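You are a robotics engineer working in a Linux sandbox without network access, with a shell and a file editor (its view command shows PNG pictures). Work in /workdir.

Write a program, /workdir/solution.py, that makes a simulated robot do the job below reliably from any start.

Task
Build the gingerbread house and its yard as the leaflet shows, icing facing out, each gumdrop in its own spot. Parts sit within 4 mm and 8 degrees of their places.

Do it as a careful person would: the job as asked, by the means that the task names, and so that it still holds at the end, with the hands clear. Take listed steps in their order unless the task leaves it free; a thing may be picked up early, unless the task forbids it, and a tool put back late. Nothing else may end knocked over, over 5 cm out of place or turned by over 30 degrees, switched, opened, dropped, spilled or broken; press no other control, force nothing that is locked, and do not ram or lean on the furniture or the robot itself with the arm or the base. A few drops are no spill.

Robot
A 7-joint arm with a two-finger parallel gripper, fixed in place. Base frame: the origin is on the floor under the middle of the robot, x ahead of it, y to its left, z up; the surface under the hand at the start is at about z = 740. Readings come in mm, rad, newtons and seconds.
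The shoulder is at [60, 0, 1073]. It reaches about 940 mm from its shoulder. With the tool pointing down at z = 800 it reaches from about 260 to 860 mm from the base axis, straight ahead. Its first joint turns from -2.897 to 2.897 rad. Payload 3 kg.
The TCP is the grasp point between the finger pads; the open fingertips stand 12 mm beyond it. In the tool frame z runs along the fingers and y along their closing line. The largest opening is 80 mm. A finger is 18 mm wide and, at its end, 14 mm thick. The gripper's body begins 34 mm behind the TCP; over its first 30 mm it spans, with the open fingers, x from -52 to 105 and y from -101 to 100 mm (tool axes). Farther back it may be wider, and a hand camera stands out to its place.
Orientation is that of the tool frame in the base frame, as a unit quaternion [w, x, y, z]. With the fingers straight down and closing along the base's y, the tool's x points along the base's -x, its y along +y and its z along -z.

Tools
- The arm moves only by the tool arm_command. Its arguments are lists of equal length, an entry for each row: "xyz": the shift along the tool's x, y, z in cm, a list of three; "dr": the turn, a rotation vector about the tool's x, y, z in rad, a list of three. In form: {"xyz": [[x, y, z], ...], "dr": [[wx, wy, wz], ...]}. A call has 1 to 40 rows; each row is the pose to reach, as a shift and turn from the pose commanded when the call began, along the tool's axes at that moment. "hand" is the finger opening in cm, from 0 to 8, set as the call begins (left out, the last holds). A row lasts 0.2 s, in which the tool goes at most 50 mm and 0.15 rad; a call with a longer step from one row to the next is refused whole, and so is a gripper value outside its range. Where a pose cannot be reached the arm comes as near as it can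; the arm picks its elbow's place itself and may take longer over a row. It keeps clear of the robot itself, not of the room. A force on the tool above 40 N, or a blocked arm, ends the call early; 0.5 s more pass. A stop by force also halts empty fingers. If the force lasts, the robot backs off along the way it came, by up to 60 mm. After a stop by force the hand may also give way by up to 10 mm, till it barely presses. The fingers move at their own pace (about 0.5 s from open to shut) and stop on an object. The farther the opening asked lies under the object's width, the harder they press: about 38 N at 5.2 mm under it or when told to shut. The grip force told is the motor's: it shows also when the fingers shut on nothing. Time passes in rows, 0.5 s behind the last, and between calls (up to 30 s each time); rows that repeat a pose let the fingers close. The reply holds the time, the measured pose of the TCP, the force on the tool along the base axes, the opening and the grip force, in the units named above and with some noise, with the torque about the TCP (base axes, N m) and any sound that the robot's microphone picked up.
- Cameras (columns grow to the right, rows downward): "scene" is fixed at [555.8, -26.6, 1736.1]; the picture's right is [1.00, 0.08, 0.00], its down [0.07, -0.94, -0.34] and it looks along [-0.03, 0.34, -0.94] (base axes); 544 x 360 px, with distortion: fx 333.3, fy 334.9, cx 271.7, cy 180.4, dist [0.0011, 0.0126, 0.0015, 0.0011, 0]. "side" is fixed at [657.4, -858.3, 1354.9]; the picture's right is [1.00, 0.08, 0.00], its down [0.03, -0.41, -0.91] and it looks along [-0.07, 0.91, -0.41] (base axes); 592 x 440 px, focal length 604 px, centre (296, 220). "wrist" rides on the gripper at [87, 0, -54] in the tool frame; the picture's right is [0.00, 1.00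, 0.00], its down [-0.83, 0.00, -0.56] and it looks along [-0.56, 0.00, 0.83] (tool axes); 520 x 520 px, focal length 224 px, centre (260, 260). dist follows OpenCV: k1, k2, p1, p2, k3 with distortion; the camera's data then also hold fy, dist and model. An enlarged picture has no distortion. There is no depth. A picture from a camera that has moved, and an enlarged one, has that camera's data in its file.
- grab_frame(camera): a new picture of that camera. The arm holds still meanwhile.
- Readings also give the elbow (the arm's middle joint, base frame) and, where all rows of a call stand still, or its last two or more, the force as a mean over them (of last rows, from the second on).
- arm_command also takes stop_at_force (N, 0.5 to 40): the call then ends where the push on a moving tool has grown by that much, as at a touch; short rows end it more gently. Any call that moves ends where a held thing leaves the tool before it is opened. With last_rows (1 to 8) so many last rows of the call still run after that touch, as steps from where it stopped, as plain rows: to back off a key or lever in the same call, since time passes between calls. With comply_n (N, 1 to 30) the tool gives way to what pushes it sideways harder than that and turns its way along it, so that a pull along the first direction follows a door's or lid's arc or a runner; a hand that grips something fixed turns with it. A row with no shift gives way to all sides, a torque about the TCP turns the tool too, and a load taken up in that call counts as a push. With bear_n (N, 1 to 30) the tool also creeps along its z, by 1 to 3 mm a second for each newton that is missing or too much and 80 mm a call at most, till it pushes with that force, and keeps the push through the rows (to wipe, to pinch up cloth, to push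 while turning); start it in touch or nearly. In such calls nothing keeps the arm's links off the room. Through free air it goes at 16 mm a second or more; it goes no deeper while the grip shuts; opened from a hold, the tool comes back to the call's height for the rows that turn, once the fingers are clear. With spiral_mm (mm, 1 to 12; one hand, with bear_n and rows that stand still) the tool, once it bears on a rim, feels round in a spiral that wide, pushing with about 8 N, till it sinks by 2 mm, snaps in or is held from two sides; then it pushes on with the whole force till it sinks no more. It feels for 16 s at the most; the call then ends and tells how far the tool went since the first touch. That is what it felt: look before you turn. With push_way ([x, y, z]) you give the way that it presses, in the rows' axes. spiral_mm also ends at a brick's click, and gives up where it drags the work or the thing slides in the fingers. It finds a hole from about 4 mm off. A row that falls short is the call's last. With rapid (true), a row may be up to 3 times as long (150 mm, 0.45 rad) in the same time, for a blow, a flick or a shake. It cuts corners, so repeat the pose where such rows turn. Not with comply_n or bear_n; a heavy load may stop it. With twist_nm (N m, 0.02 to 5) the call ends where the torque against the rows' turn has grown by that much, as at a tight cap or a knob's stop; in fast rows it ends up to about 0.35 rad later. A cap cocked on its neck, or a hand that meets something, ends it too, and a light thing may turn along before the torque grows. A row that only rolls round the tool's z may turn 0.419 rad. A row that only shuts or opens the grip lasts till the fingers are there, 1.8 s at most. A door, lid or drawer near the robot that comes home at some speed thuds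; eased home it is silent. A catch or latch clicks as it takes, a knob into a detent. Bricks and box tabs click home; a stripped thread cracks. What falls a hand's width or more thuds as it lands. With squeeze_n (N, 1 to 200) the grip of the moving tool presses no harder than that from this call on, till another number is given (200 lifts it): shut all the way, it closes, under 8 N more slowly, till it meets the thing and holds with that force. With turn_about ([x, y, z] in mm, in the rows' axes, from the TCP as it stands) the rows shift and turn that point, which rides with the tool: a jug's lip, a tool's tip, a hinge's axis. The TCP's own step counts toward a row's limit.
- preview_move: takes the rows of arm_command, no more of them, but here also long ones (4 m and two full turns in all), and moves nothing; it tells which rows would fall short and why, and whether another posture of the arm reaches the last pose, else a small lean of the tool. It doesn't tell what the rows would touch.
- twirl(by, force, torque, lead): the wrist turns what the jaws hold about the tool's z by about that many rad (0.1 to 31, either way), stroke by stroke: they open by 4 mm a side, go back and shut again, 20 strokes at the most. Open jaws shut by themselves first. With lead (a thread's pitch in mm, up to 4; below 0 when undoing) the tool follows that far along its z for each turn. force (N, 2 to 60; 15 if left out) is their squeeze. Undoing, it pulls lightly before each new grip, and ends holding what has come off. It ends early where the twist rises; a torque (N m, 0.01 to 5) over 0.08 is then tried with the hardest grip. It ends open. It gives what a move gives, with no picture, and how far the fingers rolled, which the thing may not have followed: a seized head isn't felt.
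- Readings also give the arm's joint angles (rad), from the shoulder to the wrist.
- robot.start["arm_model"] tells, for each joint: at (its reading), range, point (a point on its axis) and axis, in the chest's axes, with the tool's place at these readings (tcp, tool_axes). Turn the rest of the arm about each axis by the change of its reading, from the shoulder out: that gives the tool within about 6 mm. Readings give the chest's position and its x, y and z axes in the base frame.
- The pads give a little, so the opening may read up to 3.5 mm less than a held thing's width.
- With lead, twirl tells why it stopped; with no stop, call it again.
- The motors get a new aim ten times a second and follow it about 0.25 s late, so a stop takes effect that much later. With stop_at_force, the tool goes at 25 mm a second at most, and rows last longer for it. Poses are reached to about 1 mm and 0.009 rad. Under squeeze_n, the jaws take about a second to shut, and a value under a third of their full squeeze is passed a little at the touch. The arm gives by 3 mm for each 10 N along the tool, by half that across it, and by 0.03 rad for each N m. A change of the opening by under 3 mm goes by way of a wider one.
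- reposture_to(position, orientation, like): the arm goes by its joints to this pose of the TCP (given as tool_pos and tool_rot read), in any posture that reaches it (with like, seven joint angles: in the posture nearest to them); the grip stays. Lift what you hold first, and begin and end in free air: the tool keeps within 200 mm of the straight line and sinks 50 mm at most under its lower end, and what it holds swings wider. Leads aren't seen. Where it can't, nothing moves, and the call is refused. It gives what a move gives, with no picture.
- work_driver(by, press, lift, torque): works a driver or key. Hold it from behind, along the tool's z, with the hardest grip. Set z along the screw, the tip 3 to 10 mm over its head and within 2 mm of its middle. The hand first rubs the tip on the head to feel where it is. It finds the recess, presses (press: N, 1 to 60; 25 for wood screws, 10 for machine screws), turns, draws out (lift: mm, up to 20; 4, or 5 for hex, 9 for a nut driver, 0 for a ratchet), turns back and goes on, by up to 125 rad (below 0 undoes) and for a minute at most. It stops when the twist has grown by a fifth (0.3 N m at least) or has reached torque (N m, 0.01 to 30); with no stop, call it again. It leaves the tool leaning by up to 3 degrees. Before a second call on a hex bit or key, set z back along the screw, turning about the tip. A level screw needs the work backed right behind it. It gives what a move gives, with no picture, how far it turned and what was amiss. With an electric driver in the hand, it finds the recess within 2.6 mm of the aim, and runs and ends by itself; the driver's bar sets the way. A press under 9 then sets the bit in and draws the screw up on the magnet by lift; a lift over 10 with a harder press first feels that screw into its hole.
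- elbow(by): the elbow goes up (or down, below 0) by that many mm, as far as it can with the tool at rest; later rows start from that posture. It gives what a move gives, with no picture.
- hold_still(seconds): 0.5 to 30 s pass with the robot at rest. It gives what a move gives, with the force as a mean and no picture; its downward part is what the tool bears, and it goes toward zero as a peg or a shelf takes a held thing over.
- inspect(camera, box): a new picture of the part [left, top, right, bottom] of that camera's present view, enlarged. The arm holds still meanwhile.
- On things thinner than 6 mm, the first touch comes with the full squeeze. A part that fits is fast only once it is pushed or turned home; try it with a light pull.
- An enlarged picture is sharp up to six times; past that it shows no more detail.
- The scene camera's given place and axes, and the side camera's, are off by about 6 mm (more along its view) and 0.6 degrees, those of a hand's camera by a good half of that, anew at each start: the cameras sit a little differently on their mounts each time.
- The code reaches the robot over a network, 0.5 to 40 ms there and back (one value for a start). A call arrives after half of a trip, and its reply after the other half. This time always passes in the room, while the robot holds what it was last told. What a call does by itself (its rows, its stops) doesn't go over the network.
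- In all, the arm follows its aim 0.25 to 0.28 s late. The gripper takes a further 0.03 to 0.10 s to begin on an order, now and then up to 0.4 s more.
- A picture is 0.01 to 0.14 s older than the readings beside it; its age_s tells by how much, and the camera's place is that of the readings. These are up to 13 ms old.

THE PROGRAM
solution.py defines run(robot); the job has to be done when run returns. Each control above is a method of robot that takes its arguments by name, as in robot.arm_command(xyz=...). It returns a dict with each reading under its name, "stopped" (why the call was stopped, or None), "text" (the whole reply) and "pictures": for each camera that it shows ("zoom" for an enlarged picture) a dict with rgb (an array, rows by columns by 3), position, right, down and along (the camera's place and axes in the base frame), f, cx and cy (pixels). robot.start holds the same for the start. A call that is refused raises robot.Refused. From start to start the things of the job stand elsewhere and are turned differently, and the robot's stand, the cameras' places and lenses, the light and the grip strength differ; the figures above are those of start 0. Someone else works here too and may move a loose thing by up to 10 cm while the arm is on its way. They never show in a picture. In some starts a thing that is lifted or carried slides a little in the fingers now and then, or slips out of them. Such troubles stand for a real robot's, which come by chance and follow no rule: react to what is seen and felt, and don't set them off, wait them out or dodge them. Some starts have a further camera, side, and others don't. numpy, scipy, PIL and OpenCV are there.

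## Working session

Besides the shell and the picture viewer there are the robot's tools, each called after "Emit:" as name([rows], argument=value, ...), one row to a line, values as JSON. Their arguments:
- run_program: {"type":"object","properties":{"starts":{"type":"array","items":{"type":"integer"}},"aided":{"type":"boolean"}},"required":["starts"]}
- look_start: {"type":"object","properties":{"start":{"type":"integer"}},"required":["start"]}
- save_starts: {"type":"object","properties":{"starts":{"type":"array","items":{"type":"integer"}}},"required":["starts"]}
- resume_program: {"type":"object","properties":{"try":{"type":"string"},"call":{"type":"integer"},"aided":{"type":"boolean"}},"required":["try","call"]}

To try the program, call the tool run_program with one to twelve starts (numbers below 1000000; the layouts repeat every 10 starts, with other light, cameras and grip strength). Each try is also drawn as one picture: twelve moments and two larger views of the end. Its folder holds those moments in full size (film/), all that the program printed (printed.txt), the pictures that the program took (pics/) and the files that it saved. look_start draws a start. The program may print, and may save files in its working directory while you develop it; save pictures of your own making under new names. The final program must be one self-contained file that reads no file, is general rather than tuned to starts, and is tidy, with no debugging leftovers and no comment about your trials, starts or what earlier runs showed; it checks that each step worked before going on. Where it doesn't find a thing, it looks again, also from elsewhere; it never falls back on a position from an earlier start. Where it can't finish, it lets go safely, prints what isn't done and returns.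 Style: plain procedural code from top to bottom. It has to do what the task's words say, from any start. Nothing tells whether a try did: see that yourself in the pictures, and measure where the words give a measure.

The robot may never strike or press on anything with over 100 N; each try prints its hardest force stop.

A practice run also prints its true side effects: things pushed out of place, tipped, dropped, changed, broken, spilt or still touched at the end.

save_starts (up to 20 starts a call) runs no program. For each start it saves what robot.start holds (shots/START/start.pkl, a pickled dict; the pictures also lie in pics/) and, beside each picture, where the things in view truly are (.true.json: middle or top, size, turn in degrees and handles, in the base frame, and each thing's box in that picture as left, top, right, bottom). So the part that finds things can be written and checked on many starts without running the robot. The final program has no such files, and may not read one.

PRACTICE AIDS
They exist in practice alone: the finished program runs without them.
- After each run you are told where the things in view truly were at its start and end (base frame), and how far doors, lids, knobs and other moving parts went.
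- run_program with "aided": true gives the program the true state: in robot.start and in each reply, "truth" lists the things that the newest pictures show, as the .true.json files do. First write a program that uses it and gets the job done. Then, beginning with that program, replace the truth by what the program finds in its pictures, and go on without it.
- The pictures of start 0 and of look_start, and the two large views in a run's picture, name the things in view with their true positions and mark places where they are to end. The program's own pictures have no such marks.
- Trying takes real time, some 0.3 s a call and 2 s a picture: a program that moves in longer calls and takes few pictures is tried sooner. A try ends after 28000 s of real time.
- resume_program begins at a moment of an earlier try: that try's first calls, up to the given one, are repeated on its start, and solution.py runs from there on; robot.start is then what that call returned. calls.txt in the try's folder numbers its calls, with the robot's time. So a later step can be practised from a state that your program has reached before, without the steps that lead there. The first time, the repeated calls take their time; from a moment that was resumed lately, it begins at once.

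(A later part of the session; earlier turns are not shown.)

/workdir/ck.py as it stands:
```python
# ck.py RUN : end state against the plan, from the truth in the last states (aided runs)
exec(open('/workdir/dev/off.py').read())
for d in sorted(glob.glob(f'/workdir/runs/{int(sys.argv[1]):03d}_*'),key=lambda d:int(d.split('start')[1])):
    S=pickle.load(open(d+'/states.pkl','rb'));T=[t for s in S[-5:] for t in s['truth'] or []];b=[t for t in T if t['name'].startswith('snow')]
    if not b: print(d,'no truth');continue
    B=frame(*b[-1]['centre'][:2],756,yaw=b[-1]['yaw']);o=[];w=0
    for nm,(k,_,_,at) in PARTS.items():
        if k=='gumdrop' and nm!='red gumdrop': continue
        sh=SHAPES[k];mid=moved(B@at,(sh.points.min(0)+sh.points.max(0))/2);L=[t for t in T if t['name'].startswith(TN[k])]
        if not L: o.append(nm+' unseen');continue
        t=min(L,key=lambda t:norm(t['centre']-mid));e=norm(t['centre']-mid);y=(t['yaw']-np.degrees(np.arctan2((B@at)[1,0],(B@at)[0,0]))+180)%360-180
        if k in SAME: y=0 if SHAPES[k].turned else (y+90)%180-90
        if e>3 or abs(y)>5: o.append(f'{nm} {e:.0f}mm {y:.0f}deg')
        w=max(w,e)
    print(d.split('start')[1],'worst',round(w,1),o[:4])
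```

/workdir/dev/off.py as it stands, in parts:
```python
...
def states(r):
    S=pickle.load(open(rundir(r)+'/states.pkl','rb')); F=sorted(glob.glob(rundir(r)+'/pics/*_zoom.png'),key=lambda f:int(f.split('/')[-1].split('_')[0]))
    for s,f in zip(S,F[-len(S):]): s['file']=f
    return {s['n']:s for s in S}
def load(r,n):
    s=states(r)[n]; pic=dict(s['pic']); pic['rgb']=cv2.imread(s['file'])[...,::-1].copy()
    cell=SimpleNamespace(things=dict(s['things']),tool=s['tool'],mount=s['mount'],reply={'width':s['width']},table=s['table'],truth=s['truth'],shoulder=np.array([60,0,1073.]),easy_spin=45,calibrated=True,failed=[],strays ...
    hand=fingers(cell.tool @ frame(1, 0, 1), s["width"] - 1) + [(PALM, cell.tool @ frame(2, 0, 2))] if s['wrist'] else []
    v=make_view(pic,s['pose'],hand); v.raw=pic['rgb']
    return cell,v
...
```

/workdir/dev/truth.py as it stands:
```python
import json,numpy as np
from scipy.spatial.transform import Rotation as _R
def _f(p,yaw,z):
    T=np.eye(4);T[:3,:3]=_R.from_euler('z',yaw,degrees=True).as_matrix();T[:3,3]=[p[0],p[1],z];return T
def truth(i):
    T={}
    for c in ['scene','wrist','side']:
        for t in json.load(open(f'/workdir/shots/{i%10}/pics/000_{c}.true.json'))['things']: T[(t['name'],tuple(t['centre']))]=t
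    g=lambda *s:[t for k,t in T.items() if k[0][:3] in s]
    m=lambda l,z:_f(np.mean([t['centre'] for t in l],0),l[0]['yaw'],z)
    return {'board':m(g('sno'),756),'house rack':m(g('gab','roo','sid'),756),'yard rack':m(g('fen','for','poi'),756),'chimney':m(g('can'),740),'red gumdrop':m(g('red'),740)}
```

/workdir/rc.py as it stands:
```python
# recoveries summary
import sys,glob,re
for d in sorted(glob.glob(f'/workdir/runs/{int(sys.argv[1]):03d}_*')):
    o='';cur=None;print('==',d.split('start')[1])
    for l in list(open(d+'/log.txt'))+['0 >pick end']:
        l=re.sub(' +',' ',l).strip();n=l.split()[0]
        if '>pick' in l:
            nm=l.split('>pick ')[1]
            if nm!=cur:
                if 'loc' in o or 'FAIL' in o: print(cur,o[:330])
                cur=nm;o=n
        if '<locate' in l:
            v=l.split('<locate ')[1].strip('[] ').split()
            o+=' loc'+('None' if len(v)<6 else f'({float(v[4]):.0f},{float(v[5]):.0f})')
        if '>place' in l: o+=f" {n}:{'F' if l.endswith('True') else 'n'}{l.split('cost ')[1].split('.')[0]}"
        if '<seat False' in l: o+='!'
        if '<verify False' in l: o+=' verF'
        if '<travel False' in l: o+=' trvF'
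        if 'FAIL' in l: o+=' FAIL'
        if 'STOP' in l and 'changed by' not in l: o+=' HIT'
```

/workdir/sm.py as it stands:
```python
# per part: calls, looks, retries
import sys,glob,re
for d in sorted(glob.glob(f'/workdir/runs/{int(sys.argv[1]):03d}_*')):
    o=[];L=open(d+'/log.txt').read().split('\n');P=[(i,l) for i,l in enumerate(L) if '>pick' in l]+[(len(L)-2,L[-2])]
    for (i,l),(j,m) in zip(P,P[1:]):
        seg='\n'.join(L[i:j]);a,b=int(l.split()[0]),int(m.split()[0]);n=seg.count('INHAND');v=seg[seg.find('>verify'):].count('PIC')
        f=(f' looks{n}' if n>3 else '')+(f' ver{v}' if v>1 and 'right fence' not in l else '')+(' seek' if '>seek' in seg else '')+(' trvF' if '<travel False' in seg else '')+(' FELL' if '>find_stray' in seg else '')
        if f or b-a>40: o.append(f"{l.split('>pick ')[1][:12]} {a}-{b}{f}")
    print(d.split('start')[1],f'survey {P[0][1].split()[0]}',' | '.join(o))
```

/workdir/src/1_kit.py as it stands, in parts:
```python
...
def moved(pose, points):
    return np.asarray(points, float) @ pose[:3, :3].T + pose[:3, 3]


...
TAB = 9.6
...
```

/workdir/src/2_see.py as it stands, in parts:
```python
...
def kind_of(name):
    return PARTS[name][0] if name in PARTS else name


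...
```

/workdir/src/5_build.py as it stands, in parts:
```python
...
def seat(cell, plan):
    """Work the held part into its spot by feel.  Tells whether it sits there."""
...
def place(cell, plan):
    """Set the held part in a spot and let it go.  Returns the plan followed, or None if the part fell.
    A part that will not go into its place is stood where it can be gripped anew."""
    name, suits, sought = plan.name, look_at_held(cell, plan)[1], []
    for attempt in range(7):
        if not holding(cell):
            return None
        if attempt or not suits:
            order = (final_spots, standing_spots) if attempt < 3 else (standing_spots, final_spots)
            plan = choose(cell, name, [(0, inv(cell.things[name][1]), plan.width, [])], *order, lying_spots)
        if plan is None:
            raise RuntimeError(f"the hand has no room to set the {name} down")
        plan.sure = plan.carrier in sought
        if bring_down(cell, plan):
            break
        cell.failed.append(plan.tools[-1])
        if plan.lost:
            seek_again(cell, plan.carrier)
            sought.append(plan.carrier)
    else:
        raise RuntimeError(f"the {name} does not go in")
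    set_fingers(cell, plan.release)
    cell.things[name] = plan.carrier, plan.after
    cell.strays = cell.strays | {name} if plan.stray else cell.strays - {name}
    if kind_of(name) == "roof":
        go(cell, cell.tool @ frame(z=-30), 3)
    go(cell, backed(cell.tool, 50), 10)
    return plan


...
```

Emit:
run_program(starts=[30,31,32,33,34,35,36,37,38,39,43,48], aided=true)

```text
start 30: the program ran to its end; ended at 788 s after 505 calls; force stops 0; side effects: none; picture: runs/022_start30/film.png
truly, at the start (base frame, mm): snow board middle [526.0, 258.0, 748.0], turned -45.0 degrees; side wall cookie middle [306.0, 403.0, 778.0], turned -42.0 degrees; gable cookie middle [429.0, 540.0, 803.0], turned -42.0 degrees; roof cookie middle [367.0, 471.0, 786.0], turned -42.0 degrees; fence cookie middle [731.0, 181.0, 766.0], turned -50.0 degrees; peppermint stick middle [809.0, 181.0, 776.0], turned -50.0 degrees; side wall cookie middle [337.0, 437.0, 778.0], turned -42.0 degrees; gable cookie middle [460.0, 574.0, 803.0], turned -42.0 degrees; roof cookie middle [398.0, 505.0, 786.0], turned -42.0 degrees; fence cookie middle [788.0, 112.0, 766.0], turned -50.0 degrees; peppermint stick middle [841.0, 143.0, 776.0], turned -50.0 degrees; door cookie middle [774.0, 224.0, 773.0], turned -50.0 degrees; forked tree cookie middle [823.0, 258.0, 783.0], turned -50.0 degrees; pointed tree cookie middle [881.0, 189.0, 790.0], turned -50.0 degrees; candy chimney middle [651.0, -42.0, 760.0], turned 79.0 degrees; red gumdrop middle [550.0, 46.0, 751.0], turned 13.0 degrees
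truly, at the end (base frame, mm): snow board middle [526.0, 258.0, 748.0], turned -45.0 degrees; side wall cookie middle [498.0, 335.0, 778.0], turned -136.0 degrees; gable cookie middle [498.0, 272.0, 803.0], turned -45.0 degrees; roof cookie middle [552.0, 281.0, 833.0], turned 45.0 degrees; fence cookie middle [405.0, 258.0, 766.0], turned -45.0 degrees; peppermint stick middle [450.0, 269.0, 776.0], turned -15.0 degrees; side wall cookie middle [561.0, 272.0, 778.0], turned 45.0 degrees; gable cookie middle [562.0, 336.0, 803.0], turned 135.0 degrees; roof cookie middle [507.0, 326.0, 833.0], turned -135.0 degrees; fence cookie middle [483.0, 180.0, 766.0], turned -45.0 degrees; peppermint stick middle [493.0, 224.0, 776.0], turned 15.0 degrees; door cookie middle [491.0, 265.0, 773.0], turned -46.0 degrees; forked tree cookie middle [588.0, 196.0, 783.0], turned -45.0 degrees; pointed tree cookie middle [588.0, 196.0, 800.0], turned 45.0 degrees; candy chimney middle [529.0, 303.0, 877.0], turned 135.0 degrees; red gumdrop middle [409.0, 308.0, 761.0], turned 57.0 degrees
The house and its yard are built.
real 870 cpu 86

start 31: the program ran to its end; ended at 803 s after 529 calls; force stops 0; side effects: none; picture: runs/022_start31/film.png
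truly, at the start (base frame, mm): snow board middle [258.0, 452.0, 748.0], turned 101.0 degrees; side wall cookie middle [-13.0, 429.0, 778.0], turned -11.0 degrees; gable cookie middle [23.0, 609.0, 803.0], turned -11.0 degrees; roof cookie middle [5.0, 519.0, 786.0], turned -11.0 degrees; fence cookie middle [459.0, 470.0, 766.0], turned 3.0 degrees; peppermint stick middle [506.0, 532.0, 776.0], turned 3.0 degrees; side wall cookie middle [-4.0, 474.0, 778.0], turned -11.0 degrees; gable cookie middle [32.0, 654.0, 803.0], turned -11.0 degrees; roof cookie middle [14.0, 564.0, 786.0], turned -11.0 degrees; fence cookie middle [549.0, 475.0, 766.0], turned 3.0 degrees; peppermint stick middle [556.0, 535.0, 776.0], turned 3.0 degrees; door cookie middle [451.0, 529.0, 773.0], turned 3.0 degrees; forked tree cookie middle [453.0, 589.0, 783.0], turned 3.0 degrees; pointed tree cookie middle [543.0, 594.0, 790.0], turned 3.0 degrees; candy chimney middle [458.0, 658.0, 760.0], turned -47.0 degrees; red gumdrop middle [679.0, 479.0, 751.0], turned -51.0 degrees
truly, at the end (base frame, mm): snow board middle [258.0, 452.0, 748.0], turned 101.0 degrees; side wall cookie middle [238.0, 372.0, 778.0], turned 11.0 degrees; gable cookie middle [274.0, 425.0, 803.0], turned 101.0 degrees; roof cookie middle [224.0, 447.0, 833.0], turned -169.0 degrees; fence cookie middle [358.0, 384.0, 766.0], turned 102.0 degrees; peppermint stick middle [316.0, 401.0, 776.0], turned 41.0 degrees; side wall cookie middle [221.0, 460.0, 778.0], turned -169.0 degrees; gable cookie middle [185.0, 408.0, 803.0], turned -79.0 degrees; roof cookie middle [235.0, 385.0, 833.0], turned 11.0 degrees; fence cookie middle [337.0, 493.0, 766.0], turned 101.0 degrees; peppermint stick middle [304.0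, 462.0, 776.0], turned 71.0 degrees; door cookie middle [284.0, 427.0, 773.0], turned 101.0 degrees; forked tree cookie middle [241.0, 539.0, 783.0], turned 101.0 degrees; pointed tree cookie middle [241.0, 539.0, 800.0], turned -169.0 degrees; candy chimney middle [229.0, 416.0, 877.0], turned 101.0 degrees; red gumdrop middle [327.0, 346.0, 761.0], turned 80.0 degrees
The house and its yard are built.
real 964 cpu 89

start 32: the program ran to its end; ended at 800 s after 522 calls; force stops 0; side effects: none; picture: runs/022_start32/film.png
truly, at the start (base frame, mm): snow board middle [589.0, 262.0, 748.0], turned -115.0 degrees; side wall cookie middle [375.0, 403.0, 778.0], turned -43.0 degrees; gable cookie middle [502.0, 537.0, 803.0], turned -43.0 degrees; roof cookie middle [438.0, 470.0, 786.0], turned -43.0 degrees; fence cookie middle [765.0, 100.0, 766.0], turned -34.0 degrees; peppermint stick middle [840.0, 122.0, 776.0], turned -34.0 degrees; side wall cookie middle [407.0, 437.0, 778.0], turned -43.0 degrees; gable cookie middle [533.0, 570.0, 803.0], turned -43.0 degrees; roof cookie middle [470.0, 504.0, 786.0], turned -43.0 degrees; fence cookie middle [840.0, 50.0, 766.0], turned -34.0 degrees; peppermint stick middle [881.0, 94.0, 776.0], turned -34.0 degrees; door cookie middle [794.0, 153.0, 773.0], turned -34.0 degrees; forked tree cookie middle [831.0, 200.0, 783.0], turned -34.0 degrees; pointed tree cookie middle [906.0, 150.0, 790.0], turned -34.0 degrees; candy chimney middle [657.0, -54.0, 760.0], turned 157.0 degrees; red gumdrop middle [647.0, 28.0, 751.0], turned 79.0 degrees
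truly, at the end (base frame, mm): snow board middle [589.0, 262.0, 748.0], turned -115.0 degrees; side wall cookie middle [653.0, 315.0, 778.0], turned 155.0 degrees; gable cookie middle [592.0, 294.0, 803.0], turned -115.0 degrees; roof cookie middle [621.0, 245.0, 833.0], turned -25.0 degrees; fence cookie middle [547.0, 376.0, 766.0], turned -115.0 degrees; peppermint stick middle [572.0, 338.0, 776.0], turned -26.0 degrees; side wall cookie middle [615.0, 234.0, 778.0], turned -25.0 degrees; gable cookie middle [674.0, 255.0, 803.0], turned 65.0 degrees; roof cookie middle [647.0, 303.0, 833.0], turned 155.0 degrees; fence cookie middle [501.0, 276.0, 766.0], turned -116.0 degrees; peppermint stick middle [546.0, 281.0, 776.0], turned -56.0 degrees; door cookie middle [583.0, 298.0, 773.0], turned -115.0 degrees; forked tree cookie middle [552.0, 183.0, 783.0], turned -115.0 degrees; pointed tree cookie middle [552.0, 183.0, 800.0], turned -25.0 degrees; candy chimney middle [633.0, 275.0, 877.0], turned -115.0 degrees; red gumdrop middle [596.0, 389.0, 761.0], turned 114.0 degrees
The house and its yard are built.
real 865 cpu 80

start 33: the program ran to its end; ended at 161 s after 135 calls; force stops 0; side effects: gb gable0 is still touched; picture: runs/022_start33/film.png
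truly, at the start (base frame, mm): snow board middle [535.0, 147.0, 748.0], turned -42.0 degrees; side wall cookie middle [274.0, 279.0, 778.0], turned -38.0 degrees; gable cookie middle [387.0, 424.0, 803.0], turned -38.0 degrees; roof cookie middle [330.0, 351.0, 786.0], turned -38.0 degrees; fence cookie middle [668.0, -9.0, 766.0], turned -44.0 degrees; peppermint stick middle [746.0, -2.0, 776.0], turned -44.0 degrees; side wall cookie middle [302.0, 315.0, 778.0], turned -38.0 degrees; gable cookie middle [415.0, 460.0, 803.0], turned -38.0 degrees; roof cookie middle [359.0, 387.0, 786.0], turned -38.0 degrees; fence cookie middle [732.0, -72.0, 766.0], turned -44.0 degrees; peppermint stick middle [781.0, -37.0, 776.0], turned -44.0 degrees; door cookie middle [707.0, 37.0, 773.0], turned -44.0 degrees; forked tree cookie middle [752.0, 76.0, 783.0], turned -44.0 degrees; pointed tree cookie middle [816.0, 13.0, 790.0], turned -44.0 degrees; candy chimney middle [865.0, -129.0, 760.0], turned -169.0 degrees; red gumdrop middle [522.0, -42.0, 751.0], turned -143.0 degrees
truly, at the end (base frame, mm): snow board middle [535.0, 148.0, 748.0], turned -42.0 degrees; side wall cookie middle [274.0, 279.0, 778.0], turned -38.0 degrees; gable cookie middle [505.0, 163.0, 847.0], turned -44.0 degrees; roof cookie middle [330.0, 351.0, 786.0], turned -38.0 degrees; fence cookie middle [668.0, -9.0, 766.0], turned -44.0 degrees; peppermint stick middle [746.0, -2.0, 776.0], turned -44.0 degrees; side wall cookie middle [302.0, 315.0, 778.0], turned -38.0 degrees; gable cookie middle [567.0, 227.0, 803.0], turned 137.0 degrees; roof cookie middle [359.0, 387.0, 786.0], turned -38.0 degrees; fence cookie middle [732.0, -72.0, 766.0], turned -44.0 degrees; peppermint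 stick middle [781.0, -37.0, 776.0], turned -44.0 degrees; door cookie middle [707.0, 37.0, 773.0], turned -44.0 degrees; forked tree cookie middle [752.0, 76.0, 783.0], turned -44.0 degrees; pointed tree cookie middle [816.0, 13.0, 790.0], turned -44.0 degrees; candy chimney middle [865.0, -129.0, 760.0], turned -169.0 degrees; red gumdrop middle [522.0, -42.0, 751.0], turned -143.0 degrees
_for(cell, name, holds, spots(cell, name))[:40])
                                                          ~~~~~~~~~^^^^^^^^^^^^^^^^^^^^^^^^^^^^^^^^^^^^^^
  File "solution.py", line 1199, in plans_for
    for (cost, grip, width), spot in itertools.product(holds, spots):
        ^^^^^^^^^^^^^^^^^^^
ValueError: too many values to unpack (expected 3)

real 284 cpu 8

start 34: the program ran to its end; ended at 157 s after 135 calls; force stops 0; side effects: gb gable0 is still touched; picture: runs/022_start34/film.png
truly, at the start (base frame, mm): snow board middle [503.0, 248.0, 748.0], turned 61.0 degrees; side wall cookie middle [182.0, 315.0, 778.0], turned -47.0 degrees; gable cookie middle [317.0, 441.0, 803.0], turned -47.0 degrees; roof cookie middle [249.0, 378.0, 786.0], turned -47.0 degrees; fence cookie middle [549.0, -1.0, 766.0], turned -54.0 degrees; peppermint stick middle [627.0, -5.0, 776.0], turned -54.0 degrees; side wall cookie middle [216.0, 346.0, 778.0], turned -47.0 degrees; gable cookie middle [350.0, 472.0, 803.0], turned -47.0 degrees; roof cookie middle [283.0, 409.0, 786.0], turned -47.0 degrees; fence cookie middle [602.0, -73.0, 766.0], turned -54.0 degrees; peppermint stick middle [656.0, -46.0, 776.0], turned -54.0 degrees; door cookie middle [594.0, 39.0, 773.0], turned -54.0 degrees; forked tree cookie middle [645.0, 70.0, 783.0], turned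 -54.0 degrees; pointed tree cookie middle [699.0, -2.0, 790.0], turned -54.0 degrees; candy chimney middle [515.0, -103.0, 760.0], turned 130.0 degrees; red gumdrop middle [796.0, -215.0, 751.0], turned 31.0 degrees
truly, at the end (base frame, mm): snow board middle [503.0, 248.0, 748.0], turned 61.0 degrees; side wall cookie middle [182.0, 315.0, 778.0], turned -47.0 degrees; gable cookie middle [495.0, 215.0, 848.0], turned 63.0 degrees; roof cookie middle [249.0, 378.0, 786.0], turned -47.0 degrees; fence cookie middle [549.0, -1.0, 766.0], turned -54.0 degrees; peppermint stick middle [627.0, -5.0, 776.0], turned -54.0 degrees; side wall cookie middle [216.0, 346.0, 778.0], turned -47.0 degrees; gable cookie middle [418.0, 260.0, 803.0], turned -119.0 degrees; roof cookie middle [283.0, 409.0, 786.0], turned -47.0 degrees; fence cookie middle [602.0, -73.0, 766.0], turned -54.0 degrees; peppermint stick middle [656.0, -46.0, 776.0], turned -54.0 degrees; door cookie middle [594.0, 39.0, 773.0], turned -54.0 degrees; forked tree cookie middle [645.0, 70.0, 783.0], turned -54.0 degrees; pointed tree cookie middle [699.0, -2.0, 790.0], turned -54.0 degrees; candy chimney middle [515.0, -103.0, 760.0], turned 130.0 degrees; red gumdrop middle [796.0, -215.0, 751.0], turned 31.0 degrees
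_for(cell, name, holds, spots(cell, name))[:40])
                                                          ~~~~~~~~~^^^^^^^^^^^^^^^^^^^^^^^^^^^^^^^^^^^^^^
  File "solution.py", line 1199, in plans_for
    for (cost, grip, width), spot in itertools.product(holds, spots):
        ^^^^^^^^^^^^^^^^^^^
ValueError: too many values to unpack (expected 3)

real 283 cpu 7

start 35: the program ran to its end; ended at 181 s after 122 calls; force stops 0; side effects: gb wall1 is still touched; picture: runs/022_start35/film.png
truly, at the start (base frame, mm): snow board middle [506.0, 257.0, 748.0], turned -46.0 degrees; side wall cookie middle [253.0, 366.0, 778.0], turned -46.0 degrees; gable cookie middle [385.0, 495.0, 803.0], turned -46.0 degrees; roof cookie middle [319.0, 431.0, 786.0], turned -46.0 degrees; fence cookie middle [654.0, 86.0, 766.0], turned -48.0 degrees; peppermint stick middle [732.0, 89.0, 776.0], turned -48.0 degrees; side wall cookie middle [286.0, 399.0, 778.0], turned -46.0 degrees; gable cookie middle [418.0, 527.0, 803.0], turned -46.0 degrees; roof cookie middle [352.0, 463.0, 786.0], turned -46.0 degrees; fence cookie middle [714.0, 19.0, 766.0], turned -48.0 degrees; peppermint stick middle [766.0, 52.0, 776.0], turned -48.0 degrees; door cookie middle [695.0, 130.0, 773.0], turned -48.0 degrees; forked tree cookie middle [743.0, 166.0, 783.0], turned -48.0 degrees; pointed tree cookie middle [804.0, 99.0, 790.0], turned -48.0 degrees; candy chimney middle [601.0, -118.0, 760.0], turned -150.0 degrees; red gumdrop middle [300.0, 207.0, 751.0], turned 5.0 degrees
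truly, at the end (base frame, mm): snow board middle [506.0, 257.0, 748.0], turned -46.0 degrees; side wall cookie middle [480.0, 334.0, 778.0], turned -136.0 degrees; gable cookie middle [478.0, 272.0, 803.0], turned -46.0 degrees; roof cookie middle [319.0, 430.0, 786.0], turned -46.0 degrees; fence cookie middle [654.0, 86.0, 766.0], turned -48.0 degrees; peppermint stick middle [732.0, 89.0, 776.0], turned -48.0 degrees; side wall cookie middle [288.0, 396.0, 827.0], turned -46.0 degrees; gable cookie middle [543.0, 334.0, 803.0], turned 133.0 degrees; roof cookie middle [352.0, 462.0, 786.0], turned -46.0 degrees; fence cookie middle [714.0, 19.0, 766.0], turned -48.0 degrees; peppermint stick middle [766.0, 52.0, 776.0], turned -48.0 degrees; door cookie middle [695.0, 130.0, 773.0], turned -48.0 degrees; forked tree cookie middle [743.0, 166.0, 783.0], turned -48.0 degrees; pointed tree cookie middle [804.0, 99.0, 790.0], turned -48.0 degrees; candy chimney middle [601.0, -118.0, 760.0], turned -150.0 degrees; red gumdrop middle [300.0, 207.0, 751.0], turned 5.0 degrees
_for(cell, name, holds, spots(cell, name))[:40])
                                                          ~~~~~~~~~^^^^^^^^^^^^^^^^^^^^^^^^^^^^^^^^^^^^^^
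  File "solution.py", line 1199, in plans_for
    for (cost, grip, width), spot in itertools.product(holds, spots):
        ^^^^^^^^^^^^^^^^^^^
ValueError: too many values to unpack (expected 3)

real 298 cpu 9

start 36: the program ran to its end; ended at 765 s after 504 calls; force stops 0; side effects: none; picture: runs/022_start36/film.png
truly, at the start (base frame, mm): snow board middle [487.0, 212.0, 748.0], turned -136.0 degrees; side wall cookie middle [295.0, 354.0, 778.0], turned -52.0 degrees; gable cookie middle [440.0, 468.0, 803.0], turned -52.0 degrees; roof cookie middle [367.0, 411.0, 786.0], turned -52.0 degrees; fence cookie middle [620.0, 22.0, 766.0], turned -75.0 degrees; peppermint stick middle [691.0, -11.0, 776.0], turned -75.0 degrees; side wall cookie middle [331.0, 383.0, 778.0], turned -52.0 degrees; gable cookie middle [476.0, 496.0, 803.0], turned -52.0 degrees; roof cookie middle [404.0, 440.0, 786.0], turned -52.0 degrees; fence cookie middle [643.0, -65.0, 766.0], turned -75.0 degrees; peppermint stick middle [704.0, -59.0, 776.0], turned -75.0 degrees; door cookie middle [677.0, 42.0, 773.0], turned -75.0 degrees; forked tree cookie middle [736.0, 53.0, 783.0], turned -75.0 degrees; pointed tree cookie middle [759.0, -34.0, 790.0], turned -75.0 degrees; candy chimney middle [481.0, 15.0, 760.0], turned -149.0 degrees; red gumdrop middle [888.0, 5.0, 751.0], turned 40.0 degrees
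truly, at the end (base frame, mm): snow board middle [487.0, 212.0, 748.0], turned -136.0 degrees; side wall cookie middle [564.0, 239.0, 778.0], turned 134.0 degrees; gable cookie middle [501.0, 240.0, 803.0], turned -136.0 degrees; roof cookie middle [510.0, 185.0, 833.0], turned -46.0 degrees; fence cookie middle [488.0, 333.0, 766.0], turned -136.0 degrees; peppermint stick middle [498.0, 288.0, 776.0], turned -46.0 degrees; side wall cookie middle [501.0, 177.0, 778.0], turned -46.0 degrees; gable cookie middle [564.0, 175.0, 803.0], turned 44.0 degrees; roof cookie middle [556.0, 229.0, 833.0], turned 134.0 degrees; fence cookie middle [409.0, 257.0, 766.0], turned -136.0 degrees; peppermint stick middle [454.0, 245.0, 776.0], turned -46.0 degrees; door cookie middle [494.0, 248.0, 773.0], turned -136.0 degrees; forked tree cookie middle [423.0, 151.0, 783.0], turned -136.0 degrees; pointed tree cookie middle [423.0, 151.0, 800.0], turned -44.0 degrees; candy chimney middle [533.0, 207.0, 877.0], turned -136.0 degrees; red gumdrop middle [537.0, 328.0, 761.0], turned -6.0 degrees
The house and its yard are built.
real 853 cpu 81

start 37: the program ran to its end; ended at 873 s after 554 calls; force stops 0; side effects: none; picture: runs/022_start37/film.png
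truly, at the start (base frame, mm): snow board middle [243.0, 562.0, 748.0], turned 2.0 degrees; side wall cookie middle [-24.0, 403.0, 778.0], turned -5.0 degrees; gable cookie middle [-8.0, 587.0, 803.0], turned -5.0 degrees; roof cookie middle [-16.0, 495.0, 786.0], turned -5.0 degrees; fence cookie middle [499.0, 501.0, 766.0], turned 7.0 degrees; peppermint stick middle [541.0, 567.0, 776.0], turned 7.0 degrees; side wall cookie middle [-20.0, 449.0, 778.0], turned -5.0 degrees; gable cookie middle [-5.0, 633.0, 803.0], turned -5.0 degrees; roof cookie middle [-12.0, 541.0, 786.0], turned -5.0 degrees; fence cookie middle [588.0, 512.0, 766.0], turned 7.0 degrees; peppermint stick middle [590.0, 573.0, 776.0], turned 7.0 degrees; door cookie middle [486.0, 560.0, 773.0], turned 7.0 degrees; forked tree cookie middle [484.0, 620.0, 783.0], turned 7.0 degrees; pointed tree cookie middle [573.0, 631.0, 790.0], turned 7.0 degrees; candy chimney middle [322.0, 394.0, 760.0], turned 89.0 degrees; red gumdrop middle [568.0, 431.0, 751.0], turned -87.0 degrees
truly, at the end (base frame, mm): snow board middle [243.0, 563.0, 748.0], turned 2.0 degrees; side wall cookie middle [167.0, 596.0, 778.0], turned -88.0 degrees; gable cookie middle [214.0, 552.0, 803.0], turned 1.0 degrees; roof cookie middle [244.0, 598.0, 833.0], turned 92.0 degrees; fence cookie middle [160.0, 474.0, 766.0], turned 2.0 degrees; peppermint stick middle [184.0, 514.0, 776.0], turned 62.0 degrees; side wall cookie middle [256.0, 598.0, 778.0], turned 92.0 degrees; gable cookie middle [210.0, 642.0, 803.0], turned -178.0 degrees; roof cookie middle [180.0, 596.0, 833.0], turned -88.0 degrees; fence cookie middle [271.0, 478.0, 766.0], turned 2.0 degrees; peppermint stick middle [246.0, 516.0, 776.0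], turned 61.0 degrees; door cookie middle [213.0, 541.0, 773.0], turned 2.0 degrees; forked tree cookie middle [331.0, 566.0, 783.0], turned 2.0 degrees; pointed tree cookie middle [331.0, 566.0, 800.0], turned 91.0 degrees; candy chimney middle [212.0, 597.0, 877.0], turned -178.0 degrees; red gumdrop middle [128.0, 510.0, 761.0], turned -145.0 degrees
The house and its yard are built.
real 998 cpu 97

start 38: the program ran to its end; ended at 133 s after 119 calls; force stops 0; side effects: gb gable1 is still touched; picture: runs/022_start38/film.png
truly, at the start (base frame, mm): snow board middle [357.0, 573.0, 748.0], turned 93.0 degrees; side wall cookie middle [134.0, 334.0, 778.0], turned 3.0 degrees; gable cookie middle [125.0, 518.0, 803.0], turned 3.0 degrees; roof cookie middle [130.0, 426.0, 786.0], turned 3.0 degrees; fence cookie middle [544.0, 375.0, 766.0], turned -2.0 degrees; peppermint stick middle [596.0, 433.0, 776.0], turned -2.0 degrees; side wall cookie middle [132.0, 380.0, 778.0], turned 3.0 degrees; gable cookie middle [123.0, 564.0, 803.0], turned 3.0 degrees; roof cookie middle [127.0, 472.0, 786.0], turned 3.0 degrees; fence cookie middle [634.0, 371.0, 766.0], turned -2.0 degrees; peppermint stick middle [646.0, 431.0, 776.0], turned -2.0 degrees; door cookie middle [541.0, 435.0, 773.0], turned -2.0 degrees; forked tree cookie middle [549.0, 495.0, 783.0], turned -2.0 degrees; pointed tree cookie middle [639.0, 491.0, 790.0], turned -2.0 degrees; candy chimney middle [727.0, 392.0, 760.0], turned 27.0 degrees; red gumdrop middle [559.0, 577.0, 751.0], turned -12.0 degrees
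truly, at the end (base frame, mm): snow board middle [357.0, 573.0, 748.0], turned 93.0 degrees; side wall cookie middle [134.0, 334.0, 778.0], turned 3.0 degrees; gable cookie middle [125.0, 518.0, 803.0], turned 3.0 degrees; roof cookie middle [130.0, 426.0, 786.0], turned 3.0 degrees; fence cookie middle [544.0, 375.0, 766.0], turned -2.0 degrees; peppermint stick middle [596.0, 433.0, 776.0], turned -2.0 degrees; side wall cookie middle [132.0, 380.0, 778.0], turned 3.0 degrees; gable cookie middle [280.0, 542.0, 848.0], turned -88.0 degrees; roof cookie middle [127.0, 472.0, 786.0], turned 3.0 degrees; fence cookie middle [634.0, 371.0, 766.0], turned -2.0 degrees; peppermint stick middle [646.0, 431.0, 776.0], turned -2.0 degrees; door cookie middle [541.0, 435.0, 773.0], turned -2.0 degrees; forked tree cookie middle [549.0, 495.0, 783.0], turned -2.0 degrees; pointed tree cookie middle [639.0, 491.0, 790.0], turned -2.0 degrees; candy chimney middle [727.0, 392.0, 760.0], turned 27.0 degrees; red gumdrop middle [559.0, 577.0, 751.0], turned -12.0 degrees
_for(cell, name, holds, spots(cell, name))[:40])
                                                          ~~~~~~~~~^^^^^^^^^^^^^^^^^^^^^^^^^^^^^^^^^^^^^^
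  File "solution.py", line 1199, in plans_for
    for (cost, grip, width), spot in itertools.product(holds, spots):
        ^^^^^^^^^^^^^^^^^^^
ValueError: too many values to unpack (expected 3)

real 231 cpu 5

start 39: the program ran to its end; ended at 331 s after 262 calls; force stops 0; side effects: gb door is still touched; picture: runs/022_start39/film.png
truly, at the start (base frame, mm): snow board middle [528.0, 238.0, 748.0], turned 146.0 degrees; side wall cookie middle [301.0, 389.0, 778.0], turned -45.0 degrees; gable cookie middle [432.0, 518.0, 803.0], turned -45.0 degrees; roof cookie middle [367.0, 454.0, 786.0], turned -45.0 degrees; fence cookie middle [764.0, 62.0, 766.0], turned -21.0 degrees; peppermint stick middle [833.0, 100.0, 776.0], turned -21.0 degrees; side wall cookie middle [334.0, 421.0, 778.0], turned -45.0 degrees; gable cookie middle [465.0, 551.0, 803.0], turned -45.0 degrees; roof cookie middle [399.0, 486.0, 786.0], turned -45.0 degrees; fence cookie middle [848.0, 30.0, 766.0], turned -21.0 degrees; peppermint stick middle [879.0, 82.0, 776.0], turned -21.0 degrees; door cookie middle [781.0, 120.0, 773.0], turned -21.0 degrees; forked tree cookie middle [808.0, 174.0, 783.0], turned -21.0 degrees; pointed tree cookie middle [892.0, 142.0, 790.0], turned -21.0 degrees; candy chimney middle [647.0, -58.0, 760.0], turned 39.0 degrees; red gumdrop middle [610.0, 13.0, 751.0], turned 51.0 degrees
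truly, at the end (base frame, mm): snow board middle [527.0, 238.0, 748.0], turned 146.0 degrees; side wall cookie middle [570.0, 167.0, 778.0], turned 56.0 degrees; gable cookie middle [558.0, 229.0, 803.0], turned 146.0 degrees; roof cookie middle [367.0, 454.0, 786.0], turned -45.0 degrees; fence cookie middle [764.0, 63.0, 766.0], turned -21.0 degrees; peppermint stick middle [832.0, 101.0, 776.0], turned -21.0 degrees; side wall cookie middle [496.0, 217.0, 778.0], turned -124.0 degrees; gable cookie middle [508.0, 154.0, 803.0], turned -34.0 degrees; roof cookie middle [399.0, 486.0, 786.0], turned -45.0 degrees; fence cookie middle [848.0, 30.0, 766.0], turned -21.0 degrees; peppermint stick middle [879.0, 82.0, 776.0], turned -21.0 degrees; door cookie middle [571.0, 246.0, 903.0], turned 146.0 degrees; forked tree cookie middle [808.0, 175.0, 783.0], turned -21.0 degrees; pointed tree cookie middle [891.0, 142.0, 790.0], turned -21.0 degrees; candy chimney middle [647.0, -58.0, 760.0], turned 39.0 degrees; red gumdrop middle [610.0, 13.0, 751.0], turned 51.0 degrees
_for(cell, name, holds, spots(cell, name))[:40])
                                                          ~~~~~~~~~^^^^^^^^^^^^^^^^^^^^^^^^^^^^^^^^^^^^^^
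  File "solution.py", line 1199, in plans_for
    for (cost, grip, width), spot in itertools.product(holds, spots):
        ^^^^^^^^^^^^^^^^^^^
ValueError: too many values to unpack (expected 3)

real 447 cpu 15

start 43: the program ran to its end; ended at 638 s after 447 calls; force stops 0; side effects: gb tree top is still touched; picture: runs/022_start43/film.png
truly, at the start (base frame, mm): snow board middle [535.0, 148.0, 748.0], turned -42.0 degrees; side wall cookie middle [274.0, 279.0, 778.0], turned -38.0 degrees; gable cookie middle [387.0, 424.0, 803.0], turned -38.0 degrees; roof cookie middle [330.0, 351.0, 786.0], turned -38.0 degrees; fence cookie middle [668.0, -9.0, 766.0], turned -44.0 degrees; peppermint stick middle [746.0, -2.0, 776.0], turned -44.0 degrees; side wall cookie middle [302.0, 315.0, 778.0], turned -38.0 degrees; gable cookie middle [415.0, 460.0, 803.0], turned -38.0 degrees; roof cookie middle [359.0, 388.0, 786.0], turned -38.0 degrees; fence cookie middle [732.0, -72.0, 766.0], turned -44.0 degrees; peppermint stick middle [781.0, -37.0, 776.0], turned -44.0 degrees; door cookie middle [707.0, 37.0, 773.0], turned -44.0 degrees; forked tree cookie middle [752.0, 76.0, 783.0], turned -44.0 degrees; pointed tree cookie middle [816.0, 13.0, 790.0], turned -44.0 degrees; candy chimney middle [865.0, -129.0, 760.0], turned -169.0 degrees; red gumdrop middle [522.0, -42.0, 751.0], turned -143.0 degrees
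truly, at the end (base frame, mm): snow board middle [535.0, 148.0, 748.0], turned -42.0 degrees; side wall cookie middle [504.0, 224.0, 778.0], turned -132.0 degrees; gable cookie middle [507.0, 160.0, 803.0], turned -43.0 degrees; roof cookie middle [561.0, 173.0, 833.0], turned 47.0 degrees; fence cookie middle [668.0, -10.0, 766.0], turned -44.0 degrees; peppermint stick middle [746.0, -2.0, 776.0], turned -44.0 degrees; side wall cookie middle [570.0, 163.0, 778.0], turned 48.0 degrees; gable cookie middle [568.0, 227.0, 803.0], turned 138.0 degrees; roof cookie middle [514.0, 215.0, 833.0], turned -133.0 degrees; fence cookie middle [732.0, -73.0, 766.0], turned -44.0 degrees; peppermint stick middle [782.0, -37.0, 776.0], turned -44.0 degrees; door cookie middle [499.0, 153.0, 773.0], turned -43.0 degrees; forked tree cookie middle [601.0, 88.0, 783.0], turned -42.0 degrees; pointed tree cookie middle [816.0, 12.0, 837.0], turned -45.0 degrees; candy chimney middle [537.0, 194.0, 877.0], turned -43.0 degrees; red gumdrop middle [417.0, 192.0, 761.0], turned -96.0 degrees
_for(cell, name, holds, spots(cell, name))[:40])
                                                          ~~~~~~~~~^^^^^^^^^^^^^^^^^^^^^^^^^^^^^^^^^^^^^^
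  File "solution.py", line 1199, in plans_for
    for (cost, grip, width), spot in itertools.product(holds, spots):
        ^^^^^^^^^^^^^^^^^^^
ValueError: too many values to unpack (expected 3)

real 785 cpu 53

start 48: the program ran to its end; ended at 806 s after 497 calls; force stops 0; side effects: none; picture: runs/022_start48/film.png
truly, at the start (base frame, mm): snow board middle [357.0, 573.0, 748.0], turned 93.0 degrees; side wall cookie middle [134.0, 334.0, 778.0], turned 3.0 degrees; gable cookie middle [125.0, 518.0, 803.0], turned 3.0 degrees; roof cookie middle [130.0, 426.0, 786.0], turned 3.0 degrees; fence cookie middle [544.0, 375.0, 766.0], turned -2.0 degrees; peppermint stick middle [596.0, 433.0, 776.0], turned -2.0 degrees; side wall cookie middle [132.0, 380.0, 778.0], turned 3.0 degrees; gable cookie middle [123.0, 564.0, 803.0], turned 3.0 degrees; roof cookie middle [127.0, 472.0, 786.0], turned 3.0 degrees; fence cookie middle [634.0, 372.0, 766.0], turned -2.0 degrees; peppermint stick middle [646.0, 431.0, 776.0], turned -2.0 degrees; door cookie middle [541.0, 435.0, 773.0], turned -2.0 degrees; forked tree cookie middle [549.0, 495.0, 783.0], turned -2.0 degrees; pointed tree cookie middle [639.0, 491.0, 790.0], turned -2.0 degrees; candy chimney middle [727.0, 392.0, 760.0], turned 27.0 degrees; red gumdrop middle [559.0, 578.0, 751.0], turned -12.0 degrees
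truly, at the end (base frame, mm): snow board middle [357.0, 573.0, 748.0], turned 93.0 degrees; side wall cookie middle [326.0, 497.0, 778.0], turned 3.0 degrees; gable cookie middle [369.0, 543.0, 803.0], turned 93.0 degrees; roof cookie middle [323.0, 573.0, 833.0], turned -177.0 degrees; fence cookie middle [447.0, 492.0, 766.0], turned 93.0 degrees; peppermint stick middle [408.0, 514.0, 776.0], turned 33.0 degrees; side wall cookie middle [322.0, 586.0, 778.0], turned -177.0 degrees; gable cookie middle [279.0, 539.0, 803.0], turned -88.0 degrees; roof cookie middle [325.0, 509.0, 833.0], turned 3.0 degrees; fence cookie middle [442.0, 602.0, 766.0], turned 93.0 degrees; peppermint stick middle [405.0, 576.0, 776.0], turned 64.0 degrees; door cookie middle [380.0, 544.0, 773.0], turned 93.0 degrees; forked tree cookie middle [353.0, 661.0, 783.0], turned 93.0 degrees; pointed tree cookie middle [354.0, 661.0, 800.0], turned -177.0 degrees; candy chimney middle [325.0, 541.0, 877.0], turned 93.0 degrees; red gumdrop middle [411.0, 457.0, 761.0], turned -159.0 degrees
The house and its yard are built.
real 950 cpu 100
```

```bash
cd /workdir && sed -i 's/\[(0, inv(cell.things\[name\]\[1\]), plan.width, \[\])\]/[(0, inv(cell.things[name][1]), plan.width)]/' src/5_build.py && grep -n "plan.width)\]" src/5_build.py; python3 sm.py 22; python3 rc.py 22 | grep -v ==; python3 ck.py 22 | cut -c1-60; for s in 33 34 38 39; do echo $s; grep -E '>seek |<confirm' runs/022_start$s/log.txt | sed 's/  */ /g' | tr '\n' ';' | sed 's/<confirm //g; s/>seek//g'; echo; done
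```

```text
391:            plan = choose(cell, name, [(0, inv(cell.things[name][1]), plan.width)], *order, lying_spots)
30 survey 36 door 147-178 ver2
31 survey 37 door 137-176 ver3 | left roof 274-302 looks4 | right roof 302-328 looks4 | forked tree 349-375 looks4 | left fence 450-499 looks6
32 survey 34 door 144-174 ver2 | green gumdro 200-237 FELL
33 survey 36 front gable 60-135 looks11
34 survey 34 front gable 57-135 looks11
35 survey 34 front gable 58-85 looks4
36 survey 36 front gable 61-105 looks5 | door 157-188 ver2
37 survey 38 door 148-178 ver2 | yellow gumdr 229-277 looks6 | right fence 488-530 FELL
38 survey 36 back gable 36-119 looks11
39 survey 34 front gable 57-119 looks8 | door 176-262
43 survey 36 back gable 36-77 looks5 | front gable 77-156 looks8 | door 214-247 ver2
48 survey 34 door 145-179 ver3 | purple gumdr 179-214 seek
green gumdrop 200 loc(0,2) 223:F15
right fence 488 495:F3 loc(-12,-0) 536:F6
30 worst 1.2 []
31 worst 1.2 []
32 worst 1.2 []
33 worst 475.7 ['front gable 11mm -2deg', 'left wall 221mm 9
34 worst 456.5 ['front gable 10mm 2deg', 'left wall 264mm -1
35 worst 446.2 ['right wall 88mm -180deg', 'door 262mm -2deg
36 worst 1.7 []
37 worst 1.6 []
38 worst 445.8 ['back gable 7mm -1deg', 'front gable 89mm 17
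39 worst 460.6 ['door 9mm 0deg', 'red gumdrop 203mm 0deg', '
43 worst 327.3 ['pointed tree 229mm 88deg', 'left stick 327m
48 worst 1.6 []
33
 0  board _; 3 True; 18  house rack _; 22 True; 22  yard rack _; 24 True; 24  leaflet _; 26 True; 26  purple gumdrop _; 28 True; 28  green gumdrop _; 30 True; 30  yellow gumdrop _; 32 True; 32  red gumdrop _; 34 True; 34  chimney _; 36 True;
34
 0  board _; 3 True; 18  house rack _; 20 True; 20  yard rack _; 22 True; 22  leaflet _; 24 True; 24  purple gumdrop _; 26 True; 26  green gumdrop _; 28 True; 28  yellow gumdrop _; 30 True; 30  red gumdrop _; 32 True; 32  chimney _; 34 True;
38
 0  board _; 3 True; 18  house rack _; 22 True; 22  yard rack _; 24 True; 24  leaflet _; 26 True; 26  purple gumdrop _; 28 True; 28  green gumdrop _; 30 True; 30  yellow gumdrop _; 32 True; 32  red gumdrop _; 34 True; 34  chimney _; 36 True;
39
 0  board _; 3 True; 18  house rack _; 20 True; 20  yard rack _; 22 True; 22  leaflet _; 24 True; 24  purple gumdrop _; 26 True; 26  green gumdrop _; 28 True; 28  yellow gumdrop _; 30 True; 30  red gumdrop _; 32 True; 32  chimney _; 34 True;
```

```bash
cd /workdir && python3 lg.py 22.38 36 72 | cut -c1-150; echo; python3 lg.py 22.34 62 80 | cut -c1-150; python3 sm.py 17 | cut -c1-200
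```

```text
36 fit chimney 1 [-2.77 1.6 11.08] share 0.9 
36 fit chimney 1 [-5.13 -1.61 -3.55] share 0.14 
36 fit chimney 1 [5.86 -4.54 -18.01] share 0.36 
36 <confirm True
36 >pick back gable
37 <choose back gable cost 0.2 grip [0. 0. 80. 0. 0. 180.] board 180.0 True
38 . 29 [121.7 561.1 897.0] F [-0.8 0.0 0.2] w 21.3 {h2.1}
39 fit house rack 7 [-0.68 0.2 -0.06] share 0.72 
40 . 2 [123.7 563.6 878.8] F [0.1 0.4 0.5] w 21.3
41 . 12 [122.7 563.5 836.2] F [0.3 0.4 -0.7] w 21.3 {s5}
41 <settle True [-0.19 0.28 -0.04 -0.11 -0. -0.29] n=0
42 . 3 [122.8 563.5 836.2] F [-0.6 0.2 0.5] w 6.6 {h0.0} 
43 . 10 [122.3 563.7 895.5] F [1.1 -0.8 0.0] w 6.6 T[-0.5 0.4 -0.5] 0
43 >place back gable 
44 INHAND [0.08 -0.14 -0.03 -0.33 -0.01 0.19] best share 0.93 fits 3
45 . 5 [123.6 563.6 1030.0] F [0.1 -0.1 0.7] w 6.6 T[0.1 0.5 -0. ] 0
46 . reposture_to [121.9 563.9 1030.6] F [0.0 -0.2 -0.2] w 6.6 {'position': [122.30000000000001 563.7 1030.1588139270666] 'orientation': [1.5303384964
47 . 21 [278.6 540.8 879.0] F [0.3 1.4 0.1] w 6.6 T[-0.4 0.5 -0. ] 0
48 INHAND [-0.01 0.17 0.03 -0.56 0.01 -0.52] best share 0.9 fits 3
49 fit board 1 [-0.56 0.21 0.07] share 0.86 
50 . 7 [278.6 538.7 859.0] F [-0.3 -0.4 0.3] w 6.6 {s5} T[-0.6 0.4 -0. ] 1
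51 INHAND [-0.01 0.12 -0.03 -0.26 0.01 -0.3 ] best share 0.9 fits 3
52 fit board 1 [0.01 -0.37 -0.05] share 0.92 
53 . 4 [278.9 539.5 850.7] F [0.7 -1.3 -1.0] w 6.6 {s5} T[0.3 1.3 0.3] 1
56 <settle True [-0.2 -0.15 0.78 -0.18 0.04 -0.1 ] n=3
57 . 4 [279.3 539.5 845.8] F [0.2 0.1 0.4] w 6.6 {s5} STOP 3 T[0.3 0.9 0.2] 1 
58 INHAND [-0.01 -0.02 -0.0103] best share 0.91 fits 3
59 fit board 1 [-0.04 0.06 0.02] share 0.94 
60 . 3 [279.2 539.3 852.4] F [-0.5 -0.6 -0.6] w 6.6 T[0.1 1. -0.4] 1
61 . 2 [279.3 539.3 850.3] F [0.6 0.5 -1.3] w 6.6 {s5} T[0.1 0.9 -0.3] 1
62 <settle True [-0.28 -0.23 -0.23 -0.18 0.04 -0.05] n=1
63 . 5 [279.5 539.3 845.8] F [-0.2 -0.4 0.4] w 6.6 {s5} STOP 4 T[0.1 0.7 0.2] 1 
64 INHAND [-0. 0. 0. -0.03 0. -0. ] best share 0.91 fits 3
65 fit board 1 [-0.07 -0.2 -0.01] share 0.95 
66 . 3 [278.9 539.1 851.0] F [0.3 -0.1 -0.5] w 6.6 T[-0.1 1.1 -0. ] 1
67 . 2 [279.3 537.7 851.4] F [-0.2 0.3 -0.1] w 6.6 {s5} T[-0.4 0.9 -0.4] 1
70 <settle True [0.16 0.03 -0.73 -0.2 -0.11 -0.06] n=3
71 . 5 [279.4 537.3 845.6] F [0.9 -0.2 0.7] w 6.6 {s5} STOP 4 T[0.2 0.8 0.4] 1 
72 INHAND [-0. -0.01 0. -0.01 0. 0.01] best share 0.91 fits 3

62 . 12 [317.2 440.4 836.6] F [0.2 0.7 -0.6] w 21.6 {s5}
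64 <settle True [0.65 0.59 0.04 0. -0.24 0.09] n=2
65 . 3 [316.3 441.4 836.7] F [0.2 0.6 0.5] w 6.7 {h0.0} 
66 . 10 [316.2 442.3 897.4] F [-0.5 0.5 0.6] w 6.7 T[0.1 0.4 -0.4] 0
66 >place front gable 
67 INHAND [-0.13 -0.08 -0.02 -0.06 -0.04 0.23] best share 0.88 fits 3
68 . 5 [317.6 442.4 1030.8] F [0.1 -0.9 0.1] w 6.6 T[-0.1 0.4 -0.4] 10
69 . reposture_to [316.2 441.8 1030.9] F [-0.1 -0.2 -0.5] w 6.6 {'position': [316.2000000000001 442.29999999999995 1030.6278230541036] 'orientation': 
70 . 23 [495.9 215.7 882.3] F [1.0 -1.7 -0.2] w 6.6 T[-0.6 0.3 -0.3] 0
71 INHAND [0.3 -0.14 -0.12 0.05 0.05 0.32] best share 0.9 fits 3
72 fit board 2 [0.77 -0.37 -0.07] share 0.86 
73 . 8 [499.1 216.4 858.2] F [0.5 -0.2 -0.1] w 6.6 {s5} T[0.1 0.5 -1.3] 0
74 INHAND [-0.01 -0.11 -0.01 0.28 -0.01 0.34] best share 0.88 fits 3
75 fit board 2 [0.11 0.26 0.01] share 0.83 
76 . 3 [497.2 216.8 850.6] F [0.3 0.0 -1.1] w 6.6 {s5} T[0.3 1.1 -0.8] 0
77 <settle True [-0.11 0.02 0.21 0.13 -0.31 -0.25] n=1
78 . 5 [496.4 217.2 846.2] F [0.6 -0.3 -0.5] w 6.6 {s5} STOP 3 T[0.3 0.2 -0.4] 0 
79 INHAND [0.02 -0.22 -0.02 0.52 -0. 0.68] best share 0.92 fits 3
80 fit board 2 [-0.08 -0.08 0.04] share 0.88 
10 survey 34 front gable 56-119 looks8 | door 175-207 ver2 | left stick 431-483 | right stick 483-532
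11 survey 38 
12 survey 34 door 133-169 ver2 | green gumdro 194-226 looks4
13 survey 36 back gable 36-76 looks5 | door 150-185 ver2 | left stick 400-428 ver2
14 survey 34 door 142-180 ver3
15 survey 36 door 141-181 ver2
16 survey 36 back gable 36-62 looks4 | door 139-172 ver2
17 survey 37 door 142-177 ver2
18 survey 40 door 152-185 ver3 | purple gumdr 185-225 seek
2 survey 34 back gable 34-69 looks4 | door 151-186 ver2 | yellow gumdr 232-259 looks4
6 survey 34 door 148-188 ver2 | red gumdrop 259-282 looks4
9 survey 36 door 134-168 ver4
```

```bash
cd /workdir && cat > dev/tab.py <<'E'
exec(open('/workdir/dev/off.py').read())
import re,collections
R=collections.defaultdict(list)
for d in [d for r in sys.argv[1:] for d in sorted(glob.glob(f'/workdir/runs/{int(r):03d}_*'))]:
    S={s['n']:s for s in pickle.load(open(d+'/states.pkl','rb'))};txt=open(d+'/log.txt').read()
    for m in re.finditer(r'(\d+) +>seat.*?<seat (\w+)',txt,re.S):
        seg=m[0];P=[int(x) for x in re.findall(r'(\d+) +PIC',seg)]
        s=S[P[1]];nm=[k for k,v in s['things'].items() if v[0]=='hand'][0];H=s['things'][nm][1]
        if abs(H[1,1])<.9 or kind_of(nm) in('roof','chimney','gumdrop','stick'): continue
        sg=np.sign(H[1,1]);low=-TAB if 'pointed' not in nm else 0
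        R[kind_of(nm)].append((round(sg*moved(H,(0,0,low))[1],1),round(np.degrees(H[1,0]),1),seg.count('INHAND')-1))
for k,v in R.items(): print(k,' '.join(f'{a}/{b}'+('!%d'%c if c else '') for a,b,c in sorted(v)))
E
python3 dev/tab.py 17 22
```

```text
gable -2.0/-0.6!1 -2.0/-0.6!8 -1.9/-0.6 -1.7/-0.7!5 -1.7/-0.6!5 -1.6/-0.8!5 -1.6/-0.7 -1.6/-0.6!2 -1.4/-0.8 -1.2/-0.7 -1.1/-0.7 -1.1/-0.6 -1.1/-0.3 -1.0/-0.8!8 -1.0/-0.4 -1.0/-0.2 -0.9/-0.3!8 -0.8/0.0 -0.6/-0.3 -0.6/0.0 -0.5/-0.0 -0.5/-0.0 -0.5/-0.0 -0.4/-0.2 -0.3/-0.4 -0.3/-0.4!1 -0.3/-0.1 -0.2/-0.3 -0.2/-0.1 0.0/-0.1 0.1/-0.3 0.2/0.3 0.3/0.1 0.4/0.0!1 0.4/0.3 0.4/0.4 0.4/0.4 0.6/0.2 0.7/0.3 0.7/0.4 0.8/0.1 0.8/0.8 1.1/0.2 1.6/0.5 1.6/0.8!2 1.9/0.7!2
wall -0.3/-0.3!-1 -0.3/-0.3!-1 -0.3/-0.2!-1 -0.2/-0.4!-1 -0.2/-0.2!-1 -0.2/-0.2!-1 -0.2/-0.1!-1 -0.2/0.0!-1 -0.2/0.1!-1 -0.2/0.1!-1 -0.2/0.1!-1 -0.2/0.1!-1 -0.2/0.3!-1 -0.1/-0.4!-1 -0.1/-0.3!-1 -0.1/-0.1!-1 -0.1/-0.0!-1 -0.1/0.0!-1 -0.1/-0.0!-1 -0.1/0.1!-1 -0.1/0.2!-1 -0.1/0.2!-1 -0.0/-0.4!-1 -0.0/-0.3!-1 0.0/-0.2!-1 0.0/-0.1!-1 0.0/-0.1!-1 -0.0/0.0!-1 -0.0/0.0!-1 -0.0/-0.0!-1 -0.0/0.2!-1 0.0/0.2!-1 -0.0/0.3!-1 0.1/-0.0!-1 0.1/0.1!-1 0.1/0.2!-1 0.2/0.0!-1 0.2/0.1!-1 0.2/0.2!-1
forked tree -0.3/-0.4 -0.2/-0.2 -0.2/-0.1 -0.2/-0.0 -0.0/-0.2 -0.0/0.1 0.1/0.0 0.1/0.0 0.1/-0.0 0.1/0.1!1 0.2/0.2 0.2/0.4 0.3/0.0 0.3/0.1 0.3/0.2 0.3/0.4 0.5/0.5
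pointed tree -0.7/-0.4 -0.6/-1.3 -0.6/-1.3 -0.5/-0.8 -0.3/-0.1 -0.1/-0.4 -0.1/-0.2 0.0/0.2 0.1/0.0 0.1/0.5 0.1/1.0 0.2/-0.2 0.2/0.2 0.2/0.2 0.2/0.3 0.6/1.5
```

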